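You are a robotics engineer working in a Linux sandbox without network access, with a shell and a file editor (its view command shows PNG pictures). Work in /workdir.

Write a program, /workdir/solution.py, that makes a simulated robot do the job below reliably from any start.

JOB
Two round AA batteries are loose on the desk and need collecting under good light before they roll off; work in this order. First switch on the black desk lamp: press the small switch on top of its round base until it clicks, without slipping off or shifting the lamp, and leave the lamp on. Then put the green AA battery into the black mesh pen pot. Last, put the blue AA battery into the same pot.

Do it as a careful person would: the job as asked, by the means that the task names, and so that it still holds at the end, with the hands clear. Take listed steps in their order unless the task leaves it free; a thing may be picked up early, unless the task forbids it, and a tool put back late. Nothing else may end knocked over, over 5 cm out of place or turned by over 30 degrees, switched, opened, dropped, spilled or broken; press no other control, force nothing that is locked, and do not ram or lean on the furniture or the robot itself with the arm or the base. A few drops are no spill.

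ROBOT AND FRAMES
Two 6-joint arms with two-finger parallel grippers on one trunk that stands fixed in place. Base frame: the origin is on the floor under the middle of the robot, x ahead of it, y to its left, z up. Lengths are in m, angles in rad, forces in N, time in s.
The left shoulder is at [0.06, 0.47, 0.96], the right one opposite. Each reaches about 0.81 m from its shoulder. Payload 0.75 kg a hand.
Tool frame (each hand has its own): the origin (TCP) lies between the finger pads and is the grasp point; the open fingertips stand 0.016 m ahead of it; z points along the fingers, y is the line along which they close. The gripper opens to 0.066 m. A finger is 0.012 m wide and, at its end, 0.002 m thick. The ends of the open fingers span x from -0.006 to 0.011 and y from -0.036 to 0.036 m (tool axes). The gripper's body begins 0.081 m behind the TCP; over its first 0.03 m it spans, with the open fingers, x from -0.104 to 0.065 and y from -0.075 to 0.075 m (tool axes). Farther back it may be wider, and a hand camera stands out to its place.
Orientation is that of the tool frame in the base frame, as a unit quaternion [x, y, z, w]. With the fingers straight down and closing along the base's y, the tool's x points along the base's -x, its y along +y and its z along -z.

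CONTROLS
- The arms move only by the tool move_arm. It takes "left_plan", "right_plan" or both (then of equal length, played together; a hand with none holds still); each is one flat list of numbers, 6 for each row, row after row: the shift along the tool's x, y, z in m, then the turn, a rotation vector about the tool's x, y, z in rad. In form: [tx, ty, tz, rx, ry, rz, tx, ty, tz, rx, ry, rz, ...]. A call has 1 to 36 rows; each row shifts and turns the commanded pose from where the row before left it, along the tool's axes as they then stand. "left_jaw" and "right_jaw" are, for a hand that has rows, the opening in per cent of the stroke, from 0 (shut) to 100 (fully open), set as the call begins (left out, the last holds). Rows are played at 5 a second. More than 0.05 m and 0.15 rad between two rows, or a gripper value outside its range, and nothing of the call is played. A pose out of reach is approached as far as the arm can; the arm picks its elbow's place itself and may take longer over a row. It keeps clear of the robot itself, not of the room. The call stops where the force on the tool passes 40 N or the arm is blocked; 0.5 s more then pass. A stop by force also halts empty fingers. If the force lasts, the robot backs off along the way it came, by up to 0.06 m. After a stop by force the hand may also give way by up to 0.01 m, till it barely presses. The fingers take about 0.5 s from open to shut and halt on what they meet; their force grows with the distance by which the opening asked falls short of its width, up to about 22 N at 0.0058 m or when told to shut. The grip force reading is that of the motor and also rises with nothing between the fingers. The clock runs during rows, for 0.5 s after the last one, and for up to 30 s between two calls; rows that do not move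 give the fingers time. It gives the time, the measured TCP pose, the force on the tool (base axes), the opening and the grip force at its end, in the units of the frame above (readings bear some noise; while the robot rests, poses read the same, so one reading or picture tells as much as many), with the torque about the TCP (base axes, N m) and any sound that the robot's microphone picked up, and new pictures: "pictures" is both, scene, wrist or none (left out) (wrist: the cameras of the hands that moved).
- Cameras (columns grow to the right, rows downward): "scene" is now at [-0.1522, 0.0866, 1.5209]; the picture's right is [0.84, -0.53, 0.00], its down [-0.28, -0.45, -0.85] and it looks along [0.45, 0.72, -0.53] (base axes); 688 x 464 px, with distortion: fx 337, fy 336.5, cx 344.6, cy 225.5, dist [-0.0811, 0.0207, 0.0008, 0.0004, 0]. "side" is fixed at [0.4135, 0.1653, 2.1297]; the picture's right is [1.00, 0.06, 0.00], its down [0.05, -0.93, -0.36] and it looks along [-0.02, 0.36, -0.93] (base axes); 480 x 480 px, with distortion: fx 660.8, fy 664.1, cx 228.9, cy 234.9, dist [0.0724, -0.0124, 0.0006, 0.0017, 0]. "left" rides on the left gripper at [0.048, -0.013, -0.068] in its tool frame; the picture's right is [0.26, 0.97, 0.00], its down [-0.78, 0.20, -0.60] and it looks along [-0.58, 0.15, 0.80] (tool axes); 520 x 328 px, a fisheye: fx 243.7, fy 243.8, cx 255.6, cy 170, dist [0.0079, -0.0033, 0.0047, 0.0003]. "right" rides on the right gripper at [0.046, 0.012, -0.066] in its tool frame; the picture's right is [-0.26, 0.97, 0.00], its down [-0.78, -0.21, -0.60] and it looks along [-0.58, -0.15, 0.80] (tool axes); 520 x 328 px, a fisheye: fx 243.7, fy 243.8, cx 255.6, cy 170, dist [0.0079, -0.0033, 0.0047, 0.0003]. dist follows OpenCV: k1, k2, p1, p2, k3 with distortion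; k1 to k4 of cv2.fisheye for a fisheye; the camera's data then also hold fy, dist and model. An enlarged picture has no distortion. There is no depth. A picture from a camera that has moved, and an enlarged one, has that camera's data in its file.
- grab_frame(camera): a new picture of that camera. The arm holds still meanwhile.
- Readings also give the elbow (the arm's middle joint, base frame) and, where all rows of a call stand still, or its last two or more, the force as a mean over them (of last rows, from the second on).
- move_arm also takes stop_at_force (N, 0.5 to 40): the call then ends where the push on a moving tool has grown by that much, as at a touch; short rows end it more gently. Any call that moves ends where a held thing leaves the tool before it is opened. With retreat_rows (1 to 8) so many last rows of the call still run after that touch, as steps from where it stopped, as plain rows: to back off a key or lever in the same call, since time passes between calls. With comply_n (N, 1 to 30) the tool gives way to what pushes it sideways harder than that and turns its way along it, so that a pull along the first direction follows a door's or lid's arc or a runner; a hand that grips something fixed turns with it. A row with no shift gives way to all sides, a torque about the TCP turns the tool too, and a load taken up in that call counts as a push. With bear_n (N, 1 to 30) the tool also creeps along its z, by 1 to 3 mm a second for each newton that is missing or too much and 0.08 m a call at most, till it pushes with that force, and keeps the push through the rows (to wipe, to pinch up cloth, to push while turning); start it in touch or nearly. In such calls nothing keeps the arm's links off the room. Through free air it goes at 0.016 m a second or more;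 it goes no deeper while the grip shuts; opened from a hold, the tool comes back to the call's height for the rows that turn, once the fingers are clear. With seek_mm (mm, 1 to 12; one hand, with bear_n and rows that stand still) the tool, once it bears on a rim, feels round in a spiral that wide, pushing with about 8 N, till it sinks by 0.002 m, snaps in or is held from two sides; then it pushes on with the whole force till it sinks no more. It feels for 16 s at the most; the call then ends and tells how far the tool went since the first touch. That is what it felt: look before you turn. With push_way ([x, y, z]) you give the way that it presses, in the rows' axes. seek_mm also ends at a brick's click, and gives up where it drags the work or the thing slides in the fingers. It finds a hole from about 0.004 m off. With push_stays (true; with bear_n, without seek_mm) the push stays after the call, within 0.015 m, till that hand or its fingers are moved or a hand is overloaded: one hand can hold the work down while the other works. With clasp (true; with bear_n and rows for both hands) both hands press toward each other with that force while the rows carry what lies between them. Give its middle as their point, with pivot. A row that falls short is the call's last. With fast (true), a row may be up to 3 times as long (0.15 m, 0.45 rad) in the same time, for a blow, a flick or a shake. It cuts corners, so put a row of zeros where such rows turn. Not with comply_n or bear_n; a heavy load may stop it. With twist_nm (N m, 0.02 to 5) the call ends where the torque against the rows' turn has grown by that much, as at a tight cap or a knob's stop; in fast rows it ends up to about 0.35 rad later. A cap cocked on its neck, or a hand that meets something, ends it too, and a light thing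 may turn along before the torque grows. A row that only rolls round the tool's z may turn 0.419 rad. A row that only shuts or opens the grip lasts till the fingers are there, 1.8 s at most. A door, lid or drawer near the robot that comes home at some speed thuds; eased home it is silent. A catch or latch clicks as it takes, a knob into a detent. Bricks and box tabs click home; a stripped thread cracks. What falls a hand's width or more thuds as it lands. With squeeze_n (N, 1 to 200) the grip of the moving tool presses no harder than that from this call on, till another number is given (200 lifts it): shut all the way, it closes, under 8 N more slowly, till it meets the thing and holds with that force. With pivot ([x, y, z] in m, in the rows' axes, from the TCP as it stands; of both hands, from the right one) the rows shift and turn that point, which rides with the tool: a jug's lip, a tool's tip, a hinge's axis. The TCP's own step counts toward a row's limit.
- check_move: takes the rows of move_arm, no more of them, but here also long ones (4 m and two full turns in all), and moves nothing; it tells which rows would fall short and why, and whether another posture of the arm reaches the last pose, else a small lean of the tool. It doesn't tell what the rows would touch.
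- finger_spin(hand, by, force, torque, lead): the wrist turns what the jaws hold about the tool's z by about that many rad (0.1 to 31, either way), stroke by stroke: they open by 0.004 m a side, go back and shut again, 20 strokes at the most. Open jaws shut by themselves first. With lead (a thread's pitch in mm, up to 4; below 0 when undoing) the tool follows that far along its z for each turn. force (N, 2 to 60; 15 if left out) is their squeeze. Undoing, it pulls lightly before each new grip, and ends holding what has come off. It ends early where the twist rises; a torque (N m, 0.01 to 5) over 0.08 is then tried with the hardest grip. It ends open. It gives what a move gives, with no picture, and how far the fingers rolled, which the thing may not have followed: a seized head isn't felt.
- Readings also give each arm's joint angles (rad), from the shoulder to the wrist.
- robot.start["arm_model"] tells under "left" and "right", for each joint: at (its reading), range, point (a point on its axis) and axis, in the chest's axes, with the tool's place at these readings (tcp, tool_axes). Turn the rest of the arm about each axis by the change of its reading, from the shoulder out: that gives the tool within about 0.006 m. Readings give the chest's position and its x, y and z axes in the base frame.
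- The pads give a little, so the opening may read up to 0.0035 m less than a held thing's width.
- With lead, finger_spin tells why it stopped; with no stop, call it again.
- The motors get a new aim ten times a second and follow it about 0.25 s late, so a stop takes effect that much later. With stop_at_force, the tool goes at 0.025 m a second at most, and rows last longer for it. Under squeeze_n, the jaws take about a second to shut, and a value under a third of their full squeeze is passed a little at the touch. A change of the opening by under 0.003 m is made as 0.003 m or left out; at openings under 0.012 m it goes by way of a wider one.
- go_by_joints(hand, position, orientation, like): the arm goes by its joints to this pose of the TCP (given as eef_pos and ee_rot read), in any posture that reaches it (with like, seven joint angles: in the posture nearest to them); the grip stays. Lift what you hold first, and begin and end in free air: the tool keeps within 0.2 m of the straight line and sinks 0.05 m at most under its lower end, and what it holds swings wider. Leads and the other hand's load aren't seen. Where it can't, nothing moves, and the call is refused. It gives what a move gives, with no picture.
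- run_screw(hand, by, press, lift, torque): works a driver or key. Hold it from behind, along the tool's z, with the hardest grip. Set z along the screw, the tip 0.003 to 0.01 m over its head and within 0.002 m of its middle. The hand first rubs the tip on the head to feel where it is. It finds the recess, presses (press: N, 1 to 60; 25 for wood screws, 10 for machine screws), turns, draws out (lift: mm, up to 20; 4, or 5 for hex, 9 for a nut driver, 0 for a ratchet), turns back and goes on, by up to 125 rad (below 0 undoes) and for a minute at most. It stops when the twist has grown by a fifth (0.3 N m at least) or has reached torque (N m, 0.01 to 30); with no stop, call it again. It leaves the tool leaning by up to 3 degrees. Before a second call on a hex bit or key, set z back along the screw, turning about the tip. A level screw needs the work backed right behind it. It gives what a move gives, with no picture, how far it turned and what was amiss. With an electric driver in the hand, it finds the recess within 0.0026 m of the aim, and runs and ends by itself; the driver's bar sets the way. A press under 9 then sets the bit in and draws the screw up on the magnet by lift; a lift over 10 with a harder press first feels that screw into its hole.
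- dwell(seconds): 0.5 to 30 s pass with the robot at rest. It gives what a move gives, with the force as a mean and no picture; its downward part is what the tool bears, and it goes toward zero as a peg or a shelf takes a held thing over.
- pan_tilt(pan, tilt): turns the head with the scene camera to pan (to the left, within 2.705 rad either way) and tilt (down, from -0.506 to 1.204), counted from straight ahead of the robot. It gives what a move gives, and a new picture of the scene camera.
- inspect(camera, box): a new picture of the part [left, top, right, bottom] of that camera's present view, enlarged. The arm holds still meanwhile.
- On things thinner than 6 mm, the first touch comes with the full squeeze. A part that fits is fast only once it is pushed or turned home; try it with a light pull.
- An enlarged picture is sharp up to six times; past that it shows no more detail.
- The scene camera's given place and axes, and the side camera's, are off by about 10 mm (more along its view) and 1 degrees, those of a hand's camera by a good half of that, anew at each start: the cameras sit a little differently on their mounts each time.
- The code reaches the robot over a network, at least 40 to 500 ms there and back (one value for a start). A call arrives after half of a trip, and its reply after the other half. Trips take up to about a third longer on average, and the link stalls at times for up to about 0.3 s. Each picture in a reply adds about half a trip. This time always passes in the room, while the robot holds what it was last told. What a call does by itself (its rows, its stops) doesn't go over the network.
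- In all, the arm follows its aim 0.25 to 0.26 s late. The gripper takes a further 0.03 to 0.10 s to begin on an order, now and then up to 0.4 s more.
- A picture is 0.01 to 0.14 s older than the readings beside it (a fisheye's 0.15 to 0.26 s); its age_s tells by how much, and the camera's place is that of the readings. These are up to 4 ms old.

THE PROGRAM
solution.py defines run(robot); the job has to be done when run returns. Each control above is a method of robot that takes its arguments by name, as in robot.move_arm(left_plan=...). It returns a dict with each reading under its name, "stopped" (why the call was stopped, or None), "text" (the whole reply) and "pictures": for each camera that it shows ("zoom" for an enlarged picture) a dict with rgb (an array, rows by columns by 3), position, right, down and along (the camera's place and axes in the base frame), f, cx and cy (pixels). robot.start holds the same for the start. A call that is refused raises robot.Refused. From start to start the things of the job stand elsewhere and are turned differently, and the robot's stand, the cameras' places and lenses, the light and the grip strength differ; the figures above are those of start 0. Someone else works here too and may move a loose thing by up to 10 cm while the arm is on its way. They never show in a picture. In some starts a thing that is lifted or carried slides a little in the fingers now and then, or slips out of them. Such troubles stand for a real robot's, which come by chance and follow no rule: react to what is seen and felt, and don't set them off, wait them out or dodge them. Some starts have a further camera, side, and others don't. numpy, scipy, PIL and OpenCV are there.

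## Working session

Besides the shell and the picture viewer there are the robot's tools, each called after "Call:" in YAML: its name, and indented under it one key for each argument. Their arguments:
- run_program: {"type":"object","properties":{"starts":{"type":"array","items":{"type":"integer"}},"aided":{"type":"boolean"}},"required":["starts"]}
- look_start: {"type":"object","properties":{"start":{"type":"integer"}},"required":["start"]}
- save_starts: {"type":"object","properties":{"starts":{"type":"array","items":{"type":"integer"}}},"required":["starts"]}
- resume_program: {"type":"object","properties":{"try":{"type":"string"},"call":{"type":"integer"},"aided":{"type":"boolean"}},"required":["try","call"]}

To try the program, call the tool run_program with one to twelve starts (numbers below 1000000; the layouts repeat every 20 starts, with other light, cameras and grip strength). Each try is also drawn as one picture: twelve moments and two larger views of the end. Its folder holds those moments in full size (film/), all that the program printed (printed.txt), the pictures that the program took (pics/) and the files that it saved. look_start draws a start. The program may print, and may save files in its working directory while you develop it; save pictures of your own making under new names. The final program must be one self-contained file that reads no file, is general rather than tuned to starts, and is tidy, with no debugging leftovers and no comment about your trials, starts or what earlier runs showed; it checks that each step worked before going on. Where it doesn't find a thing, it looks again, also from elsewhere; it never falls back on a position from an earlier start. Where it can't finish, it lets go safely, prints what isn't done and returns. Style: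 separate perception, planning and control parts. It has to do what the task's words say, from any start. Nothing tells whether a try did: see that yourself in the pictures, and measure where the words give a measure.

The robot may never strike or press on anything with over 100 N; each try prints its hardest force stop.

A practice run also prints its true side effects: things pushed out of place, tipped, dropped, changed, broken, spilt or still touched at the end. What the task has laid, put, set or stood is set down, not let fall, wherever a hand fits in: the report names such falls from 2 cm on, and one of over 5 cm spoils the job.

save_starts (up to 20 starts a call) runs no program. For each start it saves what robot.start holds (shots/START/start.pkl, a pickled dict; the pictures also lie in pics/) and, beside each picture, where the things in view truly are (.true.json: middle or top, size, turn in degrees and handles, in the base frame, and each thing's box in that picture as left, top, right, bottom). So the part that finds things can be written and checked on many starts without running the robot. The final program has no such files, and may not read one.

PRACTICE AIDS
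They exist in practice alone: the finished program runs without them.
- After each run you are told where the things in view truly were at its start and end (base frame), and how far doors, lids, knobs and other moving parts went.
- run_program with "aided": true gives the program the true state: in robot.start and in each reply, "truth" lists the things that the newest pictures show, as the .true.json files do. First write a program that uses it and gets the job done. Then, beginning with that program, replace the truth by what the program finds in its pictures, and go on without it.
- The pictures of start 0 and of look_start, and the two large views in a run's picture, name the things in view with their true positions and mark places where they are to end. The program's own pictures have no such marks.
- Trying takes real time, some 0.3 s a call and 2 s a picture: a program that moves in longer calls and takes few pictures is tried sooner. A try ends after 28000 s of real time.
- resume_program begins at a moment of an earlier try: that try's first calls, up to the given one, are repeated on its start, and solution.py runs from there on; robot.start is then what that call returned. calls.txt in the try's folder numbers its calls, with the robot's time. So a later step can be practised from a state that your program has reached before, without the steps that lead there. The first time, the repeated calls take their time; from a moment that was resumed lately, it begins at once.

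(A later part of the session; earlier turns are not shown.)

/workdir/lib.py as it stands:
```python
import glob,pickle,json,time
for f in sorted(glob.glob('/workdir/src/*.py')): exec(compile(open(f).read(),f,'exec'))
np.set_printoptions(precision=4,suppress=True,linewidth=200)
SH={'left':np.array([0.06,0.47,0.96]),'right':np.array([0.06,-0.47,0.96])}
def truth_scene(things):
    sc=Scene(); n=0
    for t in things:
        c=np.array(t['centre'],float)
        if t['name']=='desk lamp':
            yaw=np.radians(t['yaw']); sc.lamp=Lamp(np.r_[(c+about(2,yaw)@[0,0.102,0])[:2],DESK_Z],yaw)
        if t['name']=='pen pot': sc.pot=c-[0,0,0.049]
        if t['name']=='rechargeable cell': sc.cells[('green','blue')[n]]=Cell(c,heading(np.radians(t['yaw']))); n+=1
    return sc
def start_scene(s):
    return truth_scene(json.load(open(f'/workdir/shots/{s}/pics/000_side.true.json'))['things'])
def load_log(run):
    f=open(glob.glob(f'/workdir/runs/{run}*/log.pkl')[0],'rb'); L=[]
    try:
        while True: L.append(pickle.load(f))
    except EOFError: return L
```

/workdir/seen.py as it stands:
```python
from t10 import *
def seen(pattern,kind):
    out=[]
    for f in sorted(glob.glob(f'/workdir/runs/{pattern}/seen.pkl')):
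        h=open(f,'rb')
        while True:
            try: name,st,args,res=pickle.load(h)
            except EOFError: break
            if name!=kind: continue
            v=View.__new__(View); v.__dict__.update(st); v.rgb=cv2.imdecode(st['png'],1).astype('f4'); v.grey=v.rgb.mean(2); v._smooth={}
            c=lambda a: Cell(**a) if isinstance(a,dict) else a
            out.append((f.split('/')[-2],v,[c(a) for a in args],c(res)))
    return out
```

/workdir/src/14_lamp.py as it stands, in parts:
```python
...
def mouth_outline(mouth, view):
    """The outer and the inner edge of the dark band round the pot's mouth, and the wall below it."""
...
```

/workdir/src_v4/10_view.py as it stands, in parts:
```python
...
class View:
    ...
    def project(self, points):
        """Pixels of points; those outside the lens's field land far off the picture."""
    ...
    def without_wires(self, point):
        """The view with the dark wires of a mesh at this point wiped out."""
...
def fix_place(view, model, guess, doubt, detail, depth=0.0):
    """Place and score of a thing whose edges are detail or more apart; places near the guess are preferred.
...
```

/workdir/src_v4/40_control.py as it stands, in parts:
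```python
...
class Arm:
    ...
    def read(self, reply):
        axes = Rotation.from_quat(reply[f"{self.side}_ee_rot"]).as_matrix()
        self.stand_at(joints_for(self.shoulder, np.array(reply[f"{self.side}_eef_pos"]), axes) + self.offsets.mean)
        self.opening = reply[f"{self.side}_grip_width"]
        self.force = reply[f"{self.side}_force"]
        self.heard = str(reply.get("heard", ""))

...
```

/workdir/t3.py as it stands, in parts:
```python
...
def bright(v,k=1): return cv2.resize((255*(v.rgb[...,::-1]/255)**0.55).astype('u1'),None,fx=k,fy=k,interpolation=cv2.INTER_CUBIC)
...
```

Call:
run_program:
  starts: [101,102,103,104,105,106,107,108,109,110]

```text
start 101: the program ran to its end; ended at 273 s after 141 calls; force stops 0; side effects: none; picture: runs/031_start101/film.png
truly, at the start (base frame, m): desk lamp switch middle [0.517, -0.177, 0.782], slid to -0.0 (shut 0.0, open 0.002); rechargeable cell middle [0.32, 0.079, 0.767], turned 99.0 degrees; pen pot middle [0.493, 0.063, 0.809], turned -119.0 degrees; rechargeable cell middle [0.386, 0.014, 0.767], turned -48.0 degrees; desk lamp middle [0.47, -0.249, 0.988], turned 0.0 degrees; notebook middle [0.61, 0.24, 0.766], turned -2.0 degrees
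truly, at the end (base frame, m): desk lamp switch middle [0.517, -0.177, 0.782], slid to -0.0 (shut 0.0, open 0.002); rechargeable cell middle [0.479, 0.059, 0.771], turned -65.0 degrees; pen pot middle [0.494, 0.062, 0.809], turned -119.0 degrees; rechargeable cell middle [0.502, 0.078, 0.771], turned 155.0 degrees
truly, parts that move: desk lamp switch slides from 0 (shut) to 2 (open) mm: -0 at the start, -0 to -0 on the way, -0 at the end; right control key slides from 0 (shut) to 4 (open) mm: -0 at the start, -0 to -0 on the way, -0 at the end; fn key slides from 0 (shut) to 4 (open) mm: -0 at the start, -0 to -0 on the way, -0 at the end; left key slides from 0 (shut) to 4 (open) mm: -0 at the start, -0 to -0 on the way, -0 at the end; menu key slides from 0 (shut) to 4 (open) mm: -0 at the start, -0 to -0 on the way, -0 at the end; down key slides from 0 (shut) to 4 (open) mm: -0 at the start, -0 to -0 on the way, -0 at the end; right key slides from 0 (shut) to 4 (open) mm: -0 at the start, -0 to -0 on the way, -0 at the end; space key slides from 0 (shut) to 4 (open) mm: -0 at the start, -0 to -0 on the way, -0 at the end
Done.

start 102: the program ran to its end; ended at 296 s after 163 calls; force stops 0; side effects: none; picture: runs/031_start102/film.png
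truly, at the start (base frame, m): desk lamp switch middle [0.517, -0.177, 0.782], slid to -0.0 (shut 0.0, open 0.002); rechargeable cell middle [0.351, 0.192, 0.767], turned -62.0 degrees; pen pot middle [0.507, 0.075, 0.809], turned -5.0 degrees; rechargeable cell middle [0.284, -0.05, 0.767], turned -129.0 degrees; desk lamp middle [0.47, -0.249, 0.988], turned 0.0 degrees
truly, at the end (base frame, m): desk lamp switch middle [0.517, -0.177, 0.782], slid to -0.0 (shut 0.0, open 0.002); rechargeable cell middle [0.513, 0.084, 0.771], turned 139.0 degrees; pen pot middle [0.507, 0.074, 0.809], turned -5.0 degrees; rechargeable cell middle [0.505, 0.06, 0.771], turned 149.0 degrees
truly, parts that move: desk lamp switch slides from 0 (shut) to 2 (open) mm: -0 at the start, -0 to -0 on the way, -0 at the end; right control key slides from 0 (shut) to 4 (open) mm: -0 at the start, -0 to -0 on the way, -0 at the end; fn key slides from 0 (shut) to 4 (open) mm: -0 at the start, -0 to -0 on the way, -0 at the end; left key slides from 0 (shut) to 4 (open) mm: -0 at the start, -0 to -0 on the way, -0 at the end; menu key slides from 0 (shut) to 4 (open) mm: -0 at the start, -0 to -0 on the way, -0 at the end; down key slides from 0 (shut) to 4 (open) mm: -0 at the start, -0 to -0 on the way, -0 at the end; right key slides from 0 (shut) to 4 (open) mm: -0 at the start, -0 to -0 on the way, -0 at the end; space key slides from 0 (shut) to 4 (open) mm: -0 at the start, -0 to -0 on the way, -0 at the end
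Trouble: the green battery no longer lies as it did
Done.

start 103: the program ran to its end; ended at 333 s after 158 calls; force stops 0; side effects: none; picture: runs/031_start103/film.png
truly, at the start (base frame, m): desk lamp switch middle [0.517, -0.177, 0.782], slid to -0.0 (shut 0.0, open 0.002); rechargeable cell middle [0.484, 0.079, 0.767], turned -67.0 degrees; pen pot middle [0.556, 0.074, 0.809], turned -175.0 degrees; rechargeable cell middle [0.427, 0.082, 0.767], turned 90.0 degrees; desk lamp middle [0.47, -0.249, 0.988], turned 0.0 degrees
truly, at the end (base frame, m): desk lamp switch middle [0.517, -0.177, 0.782], slid to -0.0 (shut 0.0, open 0.002); rechargeable cell middle [0.544, 0.058, 0.771], turned 136.0 degrees; pen pot middle [0.558, 0.072, 0.809], turned -175.0 degrees; rechargeable cell middle [0.564, 0.089, 0.771], turned 164.0 degrees
truly, parts that move: desk lamp switch slides from 0 (shut) to 2 (open) mm: -0 at the start, -0 to -0 on the way, -0 at the end; right control key slides from 0 (shut) to 4 (open) mm: -0 at the start, -0 to -0 on the way, -0 at the end; fn key slides from 0 (shut) to 4 (open) mm: -0 at the start, -0 to -0 on the way, -0 at the end; left key slides from 0 (shut) to 4 (open) mm: -0 at the start, -0 to -0 on the way, -0 at the end; menu key slides from 0 (shut) to 4 (open) mm: -0 at the start, -0 to -0 on the way, -0 at the end; down key slides from 0 (shut) to 4 (open) mm: -0 at the start, -0 to -0 on the way, -0 at the end; right key slides from 0 (shut) to 4 (open) mm: -0 at the start, -0 to -0 on the way, -0 at the end; space key slides from 0 (shut) to 4 (open) mm: -0 at the start, -0 to -0 on the way, -0 at the end
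Trouble: the blue battery no longer lies as it did
Done.

start 104: the program ran to its end; ended at 289 s after 143 calls; force stops 0; side effects: none; picture: runs/031_start104/film.png
truly, at the start (base frame, m): desk lamp switch middle [0.517, -0.177, 0.782], slid to -0.0 (shut 0.0, open 0.002); rechargeable cell middle [0.393, 0.21, 0.767], turned 37.0 degrees; pen pot middle [0.536, 0.013, 0.809], turned -83.0 degrees; rechargeable cell middle [0.394, -0.013, 0.767], turned 137.0 degrees; desk lamp middle [0.47, -0.249, 0.988], turned 0.0 degrees; notebook middle [0.61, 0.24, 0.766], turned -2.0 degrees
truly, at the end (base frame, m): desk lamp switch middle [0.517, -0.177, 0.782], slid to -0.0 (shut 0.0, open 0.002); rechargeable cell middle [0.547, -0.001, 0.771], turned -156.0 degrees; pen pot middle [0.538, 0.011, 0.809], turned -83.0 degrees; rechargeable cell middle [0.528, 0.014, 0.779], turned -48.0 degrees
truly, parts that move: desk lamp switch slides from 0 (shut) to 2 (open) mm: -0 at the start, -0 to -0 on the way, -0 at the end; fn key slides from 0 (shut) to 4 (open) mm: -0 at the start, -0 to -0 on the way, -0 at the end; right control key slides from 0 (shut) to 4 (open) mm: -0 at the start, -0 to -0 on the way, -0 at the end; menu key slides from 0 (shut) to 4 (open) mm: -0 at the start, -0 to -0 on the way, -0 at the end; left key slides from 0 (shut) to 4 (open) mm: -0 at the start, -0 to -0 on the way, -0 at the end; down key slides from 0 (shut) to 4 (open) mm: -0 at the start, -0 to -0 on the way, -0 at the end; right key slides from 0 (shut) to 4 (open) mm: -0 at the start, -0 to -0 on the way, -0 at the end; space key slides from 0 (shut) to 4 (open) mm: -0 at the start, -0 to -0 on the way, -0 at the end
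Done.

start 105: the program ran to its end; ended at 341 s after 163 calls; force stops 0; side effects: none; picture: runs/031_start105/film.png
truly, at the start (base frame, m): desk lamp switch middle [0.517, -0.177, 0.782], slid to -0.0 (shut 0.0, open 0.002); rechargeable cell middle [0.495, 0.184, 0.767], turned -1.0 degrees; pen pot middle [0.55, 0.062, 0.809], turned 83.0 degrees; rechargeable cell middle [0.296, -0.001, 0.767], turned -134.0 degrees; desk lamp middle [0.47, -0.249, 0.988], turned 0.0 degrees; notebook middle [0.61, 0.24, 0.766], turned -2.0 degrees; sponge middle [0.6, 0.39, 0.776]
truly, at the end (base frame, m): desk lamp switch middle [0.517, -0.177, 0.782], slid to -0.0 (shut 0.0, open 0.002); rechargeable cell middle [0.553, 0.055, 0.771], turned -23.0 degrees; pen pot middle [0.553, 0.061, 0.809], turned 83.0 degrees; rechargeable cell middle [0.559, 0.079, 0.771], turned 162.0 degrees
truly, parts that move: desk lamp switch slides from 0 (shut) to 2 (open) mm: -0 at the start, -0 to -0 on the way, -0 at the end; right control key slides from 0 (shut) to 4 (open) mm: -0 at the start, -0 to -0 on the way, -0 at the end; fn key slides from 0 (shut) to 4 (open) mm: -0 at the start, -0 to -0 on the way, -0 at the end; left key slides from 0 (shut) to 4 (open) mm: -0 at the start, -0 to -0 on the way, -0 at the end; menu key slides from 0 (shut) to 4 (open) mm: -0 at the start, -0 to -0 on the way, -0 at the end; down key slides from 0 (shut) to 4 (open) mm: -0 at the start, -0 to -0 on the way, -0 at the end; right key slides from 0 (shut) to 4 (open) mm: -0 at the start, -0 to -0 on the way, -0 at the end; space key slides from 0 (shut) to 4 (open) mm: -0 at the start, -0 to -0 on the way, -0 at the end
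Trouble: the green battery no longer lies as it did
Done.

start 106: the program ran to its end; ended at 287 s after 168 calls; force stops 0; side effects: none; picture: runs/031_start106/film.png
truly, at the start (base frame, m): desk lamp switch middle [0.468, -0.128, 0.782], slid to -0.0 (shut 0.0, open 0.002); rechargeable cell middle [0.298, 0.061, 0.767], turned 146.0 degrees; pen pot middle [0.527, 0.088, 0.809], turned -156.0 degrees; rechargeable cell middle [0.27, -0.075, 0.767], turned 54.0 degrees; desk lamp middle [0.423, -0.201, 0.988], turned 1.0 degrees; notebook middle [0.56, 0.29, 0.766], turned -2.0 degrees; water bowl middle [0.66, 0.103, 0.786], turned -90.0 degrees
truly, at the end (base frame, m): desk lamp switch middle [0.468, -0.128, 0.782], slid to -0.0 (shut 0.0, open 0.002); rechargeable cell middle [0.538, 0.096, 0.771], turned -48.0 degrees; pen pot middle [0.527, 0.085, 0.809], turned -156.0 degrees; rechargeable cell middle [0.524, 0.085, 0.789], turned 88.0 degrees
truly, parts that move: desk lamp switch slides from 0 (shut) to 2 (open) mm: -0 at the start, -0 to -0 on the way, -0 at the end; fn key slides from 0 (shut) to 4 (open) mm: -0 at the start, -0 to -0 on the way, -0 at the end; right control key slides from 0 (shut) to 4 (open) mm: -0 at the start, -0 to -0 on the way, -0 at the end; menu key slides from 0 (shut) to 4 (open) mm: -0 at the start, -0 to -0 on the way, -0 at the end; left key slides from 0 (shut) to 4 (open) mm: -0 at the start, -0 to -0 on the way, -0 at the end; down key slides from 0 (shut) to 4 (open) mm: -0 at the start, -0 to -0 on the way, -0 at the end; right key slides from 0 (shut) to 4 (open) mm: -0 at the start, -0 to -0 on the way, -0 at the end; space key slides from 0 (shut) to 4 (open) mm: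 -0 at the start, -0 to -0 on the way, -0 at the end
Trouble: the blue battery no longer lies as it did
Done.

start 107: the program ran to its end; ended at 305 s after 162 calls; force stops 0; side effects: none; picture: runs/031_start107/film.png
truly, at the start (base frame, m): desk lamp switch middle [0.467, -0.177, 0.782], slid to -0.0 (shut 0.0, open 0.002); rechargeable cell middle [0.404, 0.139, 0.767], turned -90.0 degrees; pen pot middle [0.493, 0.059, 0.809], turned -6.0 degrees; rechargeable cell middle [0.357, 0.078, 0.767], turned 176.0 degrees; desk lamp middle [0.42, -0.249, 0.988], turned 0.0 degrees; water bowl middle [0.66, 0.053, 0.786], turned -90.0 degrees
truly, at the end (base frame, m): desk lamp switch middle [0.467, -0.177, 0.782], slid to -0.0 (shut 0.0, open 0.002); rechargeable cell middle [0.509, 0.055, 0.771], turned 81.0 degrees; pen pot middle [0.493, 0.059, 0.809], turned -5.0 degrees; rechargeable cell middle [0.48, 0.071, 0.771], turned -135.0 degrees
truly, parts that move: desk lamp switch slides from 0 (shut) to 2 (open) mm: -0 at the start, -0 to -0 on the way, -0 at the end; right control key slides from 0 (shut) to 4 (open) mm: -0 at the start, -0 to -0 on the way, -0 at the end; fn key slides from 0 (shut) to 4 (open) mm: -0 at the start, -0 to -0 on the way, -0 at the end; left key slides from 0 (shut) to 4 (open) mm: -0 at the start, -0 to -0 on the way, -0 at the end; menu key slides from 0 (shut) to 4 (open) mm: -0 at the start, -0 to -0 on the way, -0 at the end; down key slides from 0 (shut) to 4 (open) mm: -0 at the start, -0 to -0 on the way, -0 at the end; right key slides from 0 (shut) to 4 (open) mm: -0 at the start, -0 to -0 on the way, -0 at the end; space key slides from 0 (shut) to 4 (open) mm: -0 at the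 start, -0 to -0 on the way, -0 at the end
Trouble: the blue battery no longer lies as it did
Done.

start 108: the program ran to its end; ended at 261 s after 146 calls; force stops 0; side effects: none; picture: runs/031_start108/film.png
truly, at the start (base frame, m): desk lamp switch middle [0.467, -0.177, 0.782], slid to -0.0 (shut 0.0, open 0.002); rechargeable cell middle [0.412, 0.087, 0.767], turned -35.0 degrees; pen pot middle [0.522, 0.072, 0.809], turned -48.0 degrees; rechargeable cell middle [0.284, -0.008, 0.767], turned -25.0 degrees; desk lamp middle [0.42, -0.249, 0.988], turned 0.0 degrees; notebook middle [0.56, 0.24, 0.766], turned -2.0 degrees; water bowl middle [0.66, 0.053, 0.786], turned -90.0 degrees; sponge middle [0.55, 0.39, 0.776]
truly, at the end (base frame, m): desk lamp switch middle [0.467, -0.177, 0.782], slid to -0.0 (shut 0.0, open 0.002); rechargeable cell middle [0.519, 0.07, 0.771], turned 135.0 degrees; pen pot middle [0.523, 0.072, 0.809], turned -48.0 degrees; rechargeable cell middle [0.536, 0.074, 0.771], turned 133.0 degrees
truly, parts that move: desk lamp switch slides from 0 (shut) to 2 (open) mm: -0 at the start, -0 to -0 on the way, -0 at the end; right control key slides from 0 (shut) to 4 (open) mm: -0 at the start, -0 to -0 on the way, -0 at the end; fn key slides from 0 (shut) to 4 (open) mm: -0 at the start, -0 to -0 on the way, -0 at the end; menu key slides from 0 (shut) to 4 (open) mm: -0 at the start, -0 to -0 on the way, -0 at the end; left key slides from 0 (shut) to 4 (open) mm: -0 at the start, -0 to -0 on the way, -0 at the end; down key slides from 0 (shut) to 4 (open) mm: -0 at the start, -0 to -0 on the way, -0 at the end; right key slides from 0 (shut) to 4 (open) mm: -0 at the start, -0 to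 -0 on the way, -0 at the end; space key slides from 0 (shut) to 4 (open) mm: -0 at the start, -0 to -0 on the way, -0 at the end
Done.

start 109: the program ran to its end; ended at 298 s after 168 calls; force stops 0; side effects: none; picture: runs/031_start109/film.png
truly, at the start (base frame, m): desk lamp switch middle [0.467, -0.227, 0.782], slid to -0.0 (shut 0.0, open 0.002); rechargeable cell middle [0.258, -0.002, 0.767], turned 153.0 degrees; pen pot middle [0.488, 0.041, 0.809], turned -140.0 degrees; rechargeable cell middle [0.326, 0.043, 0.767], turned -148.0 degrees; desk lamp middle [0.42, -0.299, 0.988], turned 0.0 degrees; notebook middle [0.56, 0.19, 0.766], turned -2.0 degrees
truly, at the end (base frame, m): desk lamp switch middle [0.467, -0.227, 0.782], slid to -0.0 (shut 0.0, open 0.002); rechargeable cell middle [0.482, 0.058, 0.771], turned 20.0 degrees; pen pot middle [0.488, 0.041, 0.809], turned -139.0 degrees; rechargeable cell middle [0.499, 0.03, 0.788], turned 150.0 degrees
truly, parts that move: desk lamp switch slides from 0 (shut) to 2 (open) mm: -0 at the start, -0 to -0 on the way, -0 at the end; menu key slides from 0 (shut) to 4 (open) mm: -0 at the start, -0 to -0 on the way, -0 at the end; space key slides from 0 (shut) to 4 (open) mm: -0 at the start, -0 to -0 on the way, -0 at the end; right control key slides from 0 (shut) to 4 (open) mm: -0 at the start, -0 to -0 on the way, -0 at the end; left key slides from 0 (shut) to 4 (open) mm: -0 at the start, -0 to -0 on the way, -0 at the end; down key slides from 0 (shut) to 4 (open) mm: -0 at the start, -0 to -0 on the way, -0 at the end; right key slides from 0 (shut) to 4 (open) mm: -0 at the start, -0 to -0 on the way, -0 at the end; right shift key slides from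 0 (shut) to 4 (open) mm: -0 at the start, -0 to -0 on the way, -0 at the end
Trouble: the pen pot no longer stands where it did
Done.

start 110: the program ran to its end; ended at 362 s after 163 calls; force stops 0; side effects: none; picture: runs/031_start110/film.png
truly, at the start (base frame, m): desk lamp switch middle [0.467, -0.127, 0.782], slid to -0.0 (shut 0.0, open 0.002); rechargeable cell middle [0.367, 0.037, 0.767], turned -15.0 degrees; pen pot middle [0.46, 0.082, 0.809], turned 85.0 degrees; rechargeable cell middle [0.328, 0.123, 0.767], turned -140.0 degrees; desk lamp middle [0.42, -0.199, 0.988], turned 0.0 degrees; notebook middle [0.56, 0.29, 0.766], turned -2.0 degrees
truly, at the end (base frame, m): desk lamp switch middle [0.467, -0.127, 0.782], slid to -0.0 (shut 0.0, open 0.002); rechargeable cell middle [0.443, 0.08, 0.771], turned 92.0 degrees; pen pot middle [0.46, 0.082, 0.809], turned 85.0 degrees; rechargeable cell middle [0.463, 0.075, 0.771], turned -78.0 degrees
truly, parts that move: desk lamp switch slides from 0 (shut) to 2 (open) mm: -0 at the start, -0 to -0 on the way, -0 at the end; right key slides from 0 (shut) to 4 (open) mm: -0 at the start, -0 to -0 on the way, -0 at the end; down key slides from 0 (shut) to 4 (open) mm: -0 at the start, -0 to -0 on the way, -0 at the end; end key slides from 0 (shut) to 4 (open) mm: -0 at the start, -0 to -0 on the way, -0 at the end; up key slides from 0 (shut) to 4 (open) mm: -0 at the start, -0 to -0 on the way, -0 at the end; left key slides from 0 (shut) to 4 (open) mm: -0 at the start, -0 to -0 on the way, -0 at the end; page key slides from 0 (shut) to 4 (open) mm: -0 at the start, -0 to -0 on the way, -0 at the end; high g piano key turns from 0 (shut) to 4 (open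) degrees: -0 at the start, -0 to -0 on the way, -0 at the end
Trouble: the green battery no longer lies as it did
Done.
```

```bash
cd /workdir && ls runs/031_start101/film | head -20; cat t56.py; python3 t56.py runs/031_* 2>&1 | cut -c1-220 | head -60
```

```text
00_0s.png
01_22s.png
02_30s.png
03_39s.png
04_65s.png
05_92s.png
06_118s.png
07_142s.png
08_171s.png
09_199s.png
10_241s.png
11_273s.png
from lib import *
import sys
for d in sorted(sum((glob.glob(f'runs/{p}*') for p in sys.argv[1:]),[])):
    L=load_log(d[5:]); s=int(d.split('start')[1]); sc=start_scene(s%20); 
    surveys=[l for l in open(d+'/debug.txt') if l.startswith('SURVEY')]
    import re
    prev={}
    for l in surveys:
        cur={}
        for m in re.finditer(r"'(\w+)': Cell\(middle=array\(\[(.*?)\]\), axis=array\(\[(.*?)\]\)",l):
            cur[m.group(1)]=Cell(np.array(m.group(2).split(','),float),np.array(m.group(3).split(','),float))
        pot=np.array(re.search(r'\)\) \[(.*?)\]',l).group(1).split(),float)
        if 'pot' in prev and level_distance(pot,prev['pot'])>0.015: print(d[5:],'POT',((pot-prev['pot'])*1000).round())
        for k,c in cur.items():
            if k in prev and level_distance(c.middle,prev[k].middle)>0.015:
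                g=gaps(sc,c.points(9)); print(d[5:],k,((c.middle-prev[k].middle)[:2]*1000).round(),'turn',np.degrees(wrap(bearing(c.axis)-bearing(prev[k].axis))).round(),'foot',round(1000*(g['foot'].min()-CELL_RADIUS)),'pot',round(1000*(g['pot'].min()-CELL_RADIUS)),'deck',round(1000*g['deck'].min()))
        prev.update(cur); prev['pot']=pot
```

View /workdir/runs/031_start109/film.png

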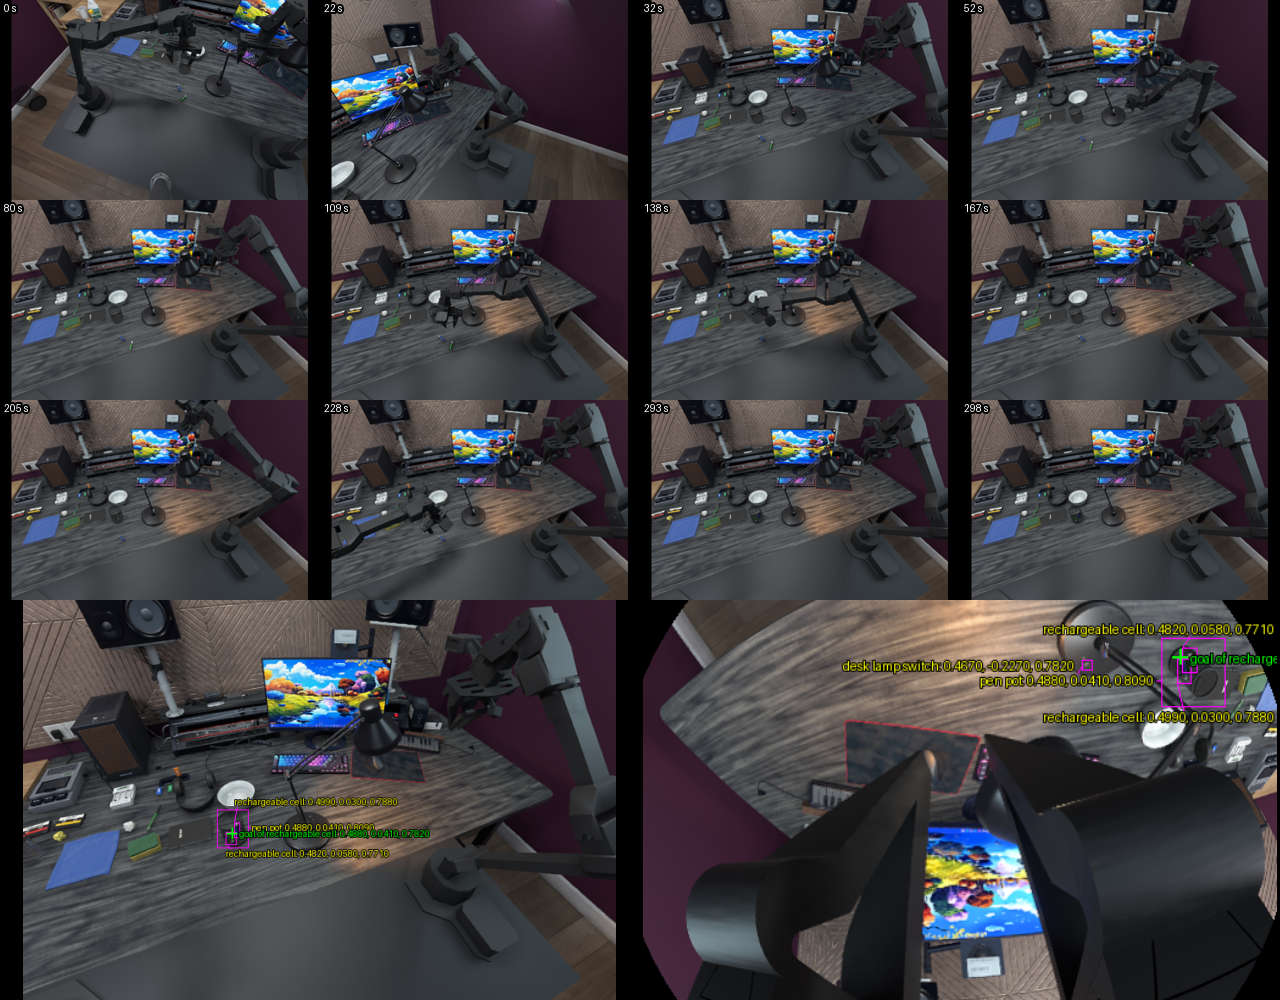

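```bash
cd /workdir && python3 t56.py 031 2>&1 | cut -c1-220 | head -40; grep -n -B14 -A1 "Trouble" runs/031_start109/debug.txt | cut -c1-170; cat t50.py
```

```text
031_start102 green [-34. -94.] turn -2.0 foot 176 pot 135 deck 111
031_start103 blue [-67.  11.] turn -90.0 foot 162 pot 129 deck 143
031_start105 green [ 4. 57.] turn 83.0 foot 274 pot 118 deck 300
031_start106 blue [30. 83.] turn -0.0 foot 71 pot 177 deck 92
031_start107 blue [43. 74.] turn 3.0 foot 205 pot 68 deck 185
031_start110 green [-9. 55.] turn 85.0 foot 90 pot 51 deck 157
89-APPROACH the pen pot right [ 1.    0.87  1.01 -0.59  0.77 -2.17] 0.020200000000000003 0.079
90-      travel 76 [-0.4 -1.4 -4.8] bias [ 2. -2. -3. -4.  1. -4.]
91-  GLANCE 77
92-  pot [ 0.4369 -0.0424  0.76  ] 0.21 0.12
93-  pot [0.535  0.0885 0.76  ] 0.2 0.1
94-  pot [0.5909 0.0464 0.76  ] 0.2 0.13
95-    blue [-1.9  0.2 -0. ] misfit 0.3
96-    shine [ 95. 195.]
97-    rim [ 1.9 -5.2 11.8] 0.47 rival [ 2. -1.  0.] 0.43
98-    held 0.3
99-    load 0.013 Load(middle=array([ 0.0144, -0.    ,  0.0071]), axis=array([ 0.92  ,  0.    , -0.3918]))
100-      offsets [-0.1  0.4 -0.4  0.1  0.7 -0. ] tcp moved [-2.3  3.3 -7.8]
101-      slide 83 [ 0.6 -0.8  0.1] bias [ 3. -3.  0. -9. -3.  9.] [-12.1, -17.7, 1.1] 
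102-    rim [ 4.1  1.9 -6.6] 0.25 rival [ 0. -0. -0.] 0.25
103:Trouble: the pen pot no longer stands where it did
104-      slide 85 [ 0.2 -0.8 -2.2] bias [  5.  -4.  -3. -11.   2.  13.] [11.4, 17.7, -3.3] 
import sys
from seen import *
ims=[]
for run,v,(g,d),res in seen(sys.argv[1]+'*','find_mouth'):
    if res is None:
        w=v.without_wires(g); m,s=fix_place(w,mouth_outline,g,d,0.003,0.7*d); r,rs=fix_place(w,mouth_outline,m,0.05,0.003)
        im=np.ascontiguousarray(bright(v)[...,::-1])
        for p,c in ((m,(0,255,0)),(r,(255,0,0))):
            for q in v.project(mouth_outline(p,v)[0]): cv2.circle(im,tuple(int(a) for a in q),2,c,-1)
        ims.append(im)
print(len(ims))
while len(ims)%2: ims.append(ims[0]*0)
cv2.imwrite('t.png',np.vstack([np.hstack(ims[i:i+2]) for i in range(0,len(ims),2)])[...,::-1])
```

```bash
cd /workdir && cat seen.py; cat > t70.py <<'E'
import sys
from seen import *
ims=[]
for run,v,args,res in seen(sys.argv[1]+'*','find_mouth'):
    g,d=args[:2]
    if res is None or len(sys.argv)>2:
        w=v.without_wires(g); m,s=fix_place(w,mouth_outline,g,d,0.003,0.7*d); r,rs=fix_place(w,mouth_outline,m,0.05,0.003)
        im=np.ascontiguousarray(bright(v)[...,::-1])
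        for p,c in ((m,(0,255,0)),(r,(255,0,0))):
            for q in v.project(mouth_outline(p,v)[0]): cv2.circle(im,tuple(int(a) for a in q),1,c,-1)
        ims.append(im)
print(len(ims))
ims=ims[:int(sys.argv[2])] if len(sys.argv)>2 else ims
while len(ims)%2: ims.append(ims[0]*0)
cv2.imwrite('t.png',np.vstack([np.hstack(ims[i:i+2]) for i in range(0,len(ims),2)])[...,::-1])
E
python3 t70.py 031_start109 6; grep -h "rim" runs/031_*/debug.txt | awk '{for(i=1;i<=NF;i++) if($i=="rival") print $(i-1)}' | sort -n | tr '\n' ' '
```

```text
from t10 import *
def seen(pattern,kind):
    out=[]
    for f in sorted(glob.glob(f'/workdir/runs/{pattern}/seen.pkl')):
        h=open(f,'rb')
        while True:
            try: name,st,args,res=pickle.load(h)
            except EOFError: break
            if name!=kind: continue
            v=View.__new__(View); v.__dict__.update(st); v.rgb=cv2.imdecode(st['png'],1).astype('f4'); v.grey=v.rgb.mean(2); v._smooth={}
            c=lambda a: Cell(**a) if isinstance(a,dict) else a
            out.append((f.split('/')[-2],v,[c(a) for a in args],c(res)))
    return out
10
0.25 0.4 0.4 0.4 0.45 0.47 0.47 0.47 0.48 0.49 0.5 0.5 0.5 0.52 0.52 0.52 0.52 0.53 0.54 0.54 0.54 0.54 0.55 0.55 0.55 0.55 0.55 0.55 0.56 0.56 0.56 0.56 0.57 0.57 0.57 0.58 0.58 0.58 0.59 0.59 0.59 0.59 0.59 0.59 0.59 0.6 0.6 0.6 0.6 0.61 0.61 0.61 0.62 0.62 0.62 0.63 0.63 0.63 0.63 0.63 0.65 0.66 0.66 0.66 0.67 0.67 0.67 0.67 0.68 0.68 0.69 0.69 0.7 0.7 0.7 0.71 0.72 0.75 0.77 0.79 0.79 0.82 
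```

View /workdir/t.png

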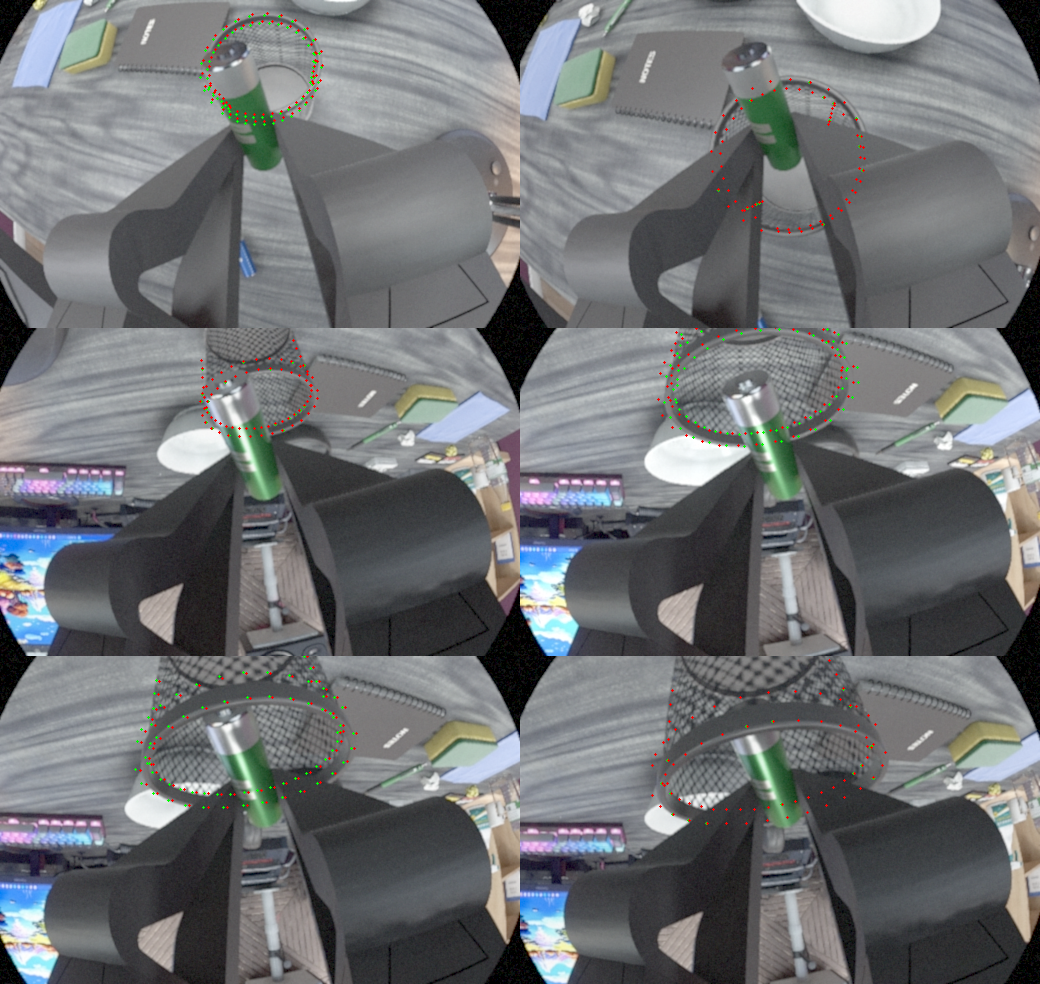

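```bash
cd /workdir && python3 - <<'E'
import glob,re,numpy as np
for f in sorted(glob.glob('runs/031*/debug.txt')):
    t=open(f).read()
    out=[]
    for seg in t.split('SURVEY'):
        L=re.findall(r'load (\S+) Load\(middle=array\(\[(.*?)\]\), axis=array\(\[(.*?)\]',seg)
        if len(L)>1:
            m=np.array([[float(x) for x in l[1].split(',')] for l in L]); a=np.array([[float(x) for x in l[2].split(',')] for l in L])
            out.append((round(1000*np.linalg.norm(m-m[0],axis=1).max(),1),round(np.degrees(np.arccos(np.clip(a@a[0],-1,1))).max())))
    print(f[5:17],out,'button',re.findall(r'button \[.*?\] (\S+)',t),'press',len(re.findall(r'press ',t)),'inpot',re.findall(r'in pot (\w)\w+ (\d+)',t)[4:],'lamp',re.findall(r'lamp (\S+ \S+ \S+ \S+)\n',t)[:1], 'mount',re.findall(r'mount .*\] (\S+)',t))
E
```

```text
031_start101 [(np.float64(0.1), 1), (np.float64(0.4), 1)] button ['0.92', '0.91', '0.91'] press 1 inpot [('g', '444'), ('g', '642'), ('b', '0'), ('b', '442'), ('g', '655'), ('b', '607')] lamp ['0.96 0.87 1.6 0.76'] mount ['0.73', '0.82']
031_start102 [(np.float64(0.4), 1), (np.float64(0.5), 2)] button ['0.89', '0.9', '0.79'] press 1 inpot [('g', '0'), ('b', '0'), ('g', '455'), ('g', '598'), ('b', '0'), ('b', '477'), ('g', '588'), ('b', '643')] lamp ['0.96 0.81 1.58 0.73'] mount ['0.82', '0.89']
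031_start103 [(np.float64(0.4), 1), (np.float64(0.0), 0)] button ['0.9', '0.91', '0.91'] press 1 inpot [('g', '393'), ('g', '605'), ('b', '0'), ('g', '605'), ('b', '0'), ('b', '393'), ('g', '598'), ('b', '625')] lamp ['0.95 0.86 1.54 0.72'] mount ['0.81', '0.87']
031_start104 [(np.float64(0.3), 1), (np.float64(0.0), 0)] button ['0.92', '0.83', '0.85'] press 1 inpot [('g', '290'), ('g', '463'), ('b', '0'), ('b', '416'), ('g', '224'), ('b', '717')] lamp ['0.96 0.87 1.58 0.72'] mount ['0.87', '0.92']
031_start105 [(np.float64(0.4), 1), (np.float64(0.7), 3)] button ['0.89', '0.91', '0.9'] press 1 inpot [('g', '0'), ('b', '0'), ('g', '474'), ('g', '585'), ('b', '0'), ('b', '560'), ('g', '591'), ('b', '606')] lamp ['0.96 0.87 1.52 0.74'] mount ['0.81', '0.89']
031_start106 [(np.float64(0.8), 1), (np.float64(0.7), 2)] button ['0.91', '0.92', '0.89', '0.91'] press 1 inpot [('g', '442'), ('g', '545'), ('b', '0'), ('g', '543'), ('b', '0'), ('b', '2'), ('g', '334'), ('b', '467')] lamp ['0.93 0.88 1.63 0.73'] mount ['0.81', '0.65']
031_start107 [(np.float64(0.1), 0), (np.float64(0.5), 1)] button ['0.91', '0.9', '0.83'] press 1 inpot [('g', '340'), ('g', '605'), ('b', '0'), ('g', '605'), ('b', '0'), ('b', '215'), ('g', '553'), ('b', '573')] lamp ['0.94 0.87 1.55 0.61'] mount ['0.78', '0.86']
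031_start108 [(np.float64(0.2), 1), (np.float64(7.1), 11)] button ['0.91', '0.89', '0.81'] press 1 inpot [('g', '357'), ('g', '529'), ('b', '0'), ('b', '530'), ('g', '652'), ('b', '581')] lamp ['0.94 0.89 1.59 0.61'] mount ['0.77', '0.87']
031_start109 [(np.float64(2.1), 3), (np.float64(1.7), 1), (np.float64(2.8), 11)] button ['0.91', '0.9', '0.83'] press 1 inpot [('g', '0'), ('b', '0'), ('g', '397'), ('g', '479'), ('b', '0'), ('b', '442'), ('g', '511'), ('b', '593')] lamp ['0.94 0.78 1.57 0.58'] mount ['0.88', '0.76']
031_start110 [(np.float64(0.4), 0), (np.float64(0.4), 3)] button ['0.89', '0.83', '0.69'] press 1 inpot [('g', '0'), ('b', '0'), ('g', '345'), ('g', '556'), ('b', '0'), ('b', '422'), ('g', '560'), ('b', '575')] lamp ['0.92 0.89 1.63 0.76'] mount ['0.75', '0.84']
```

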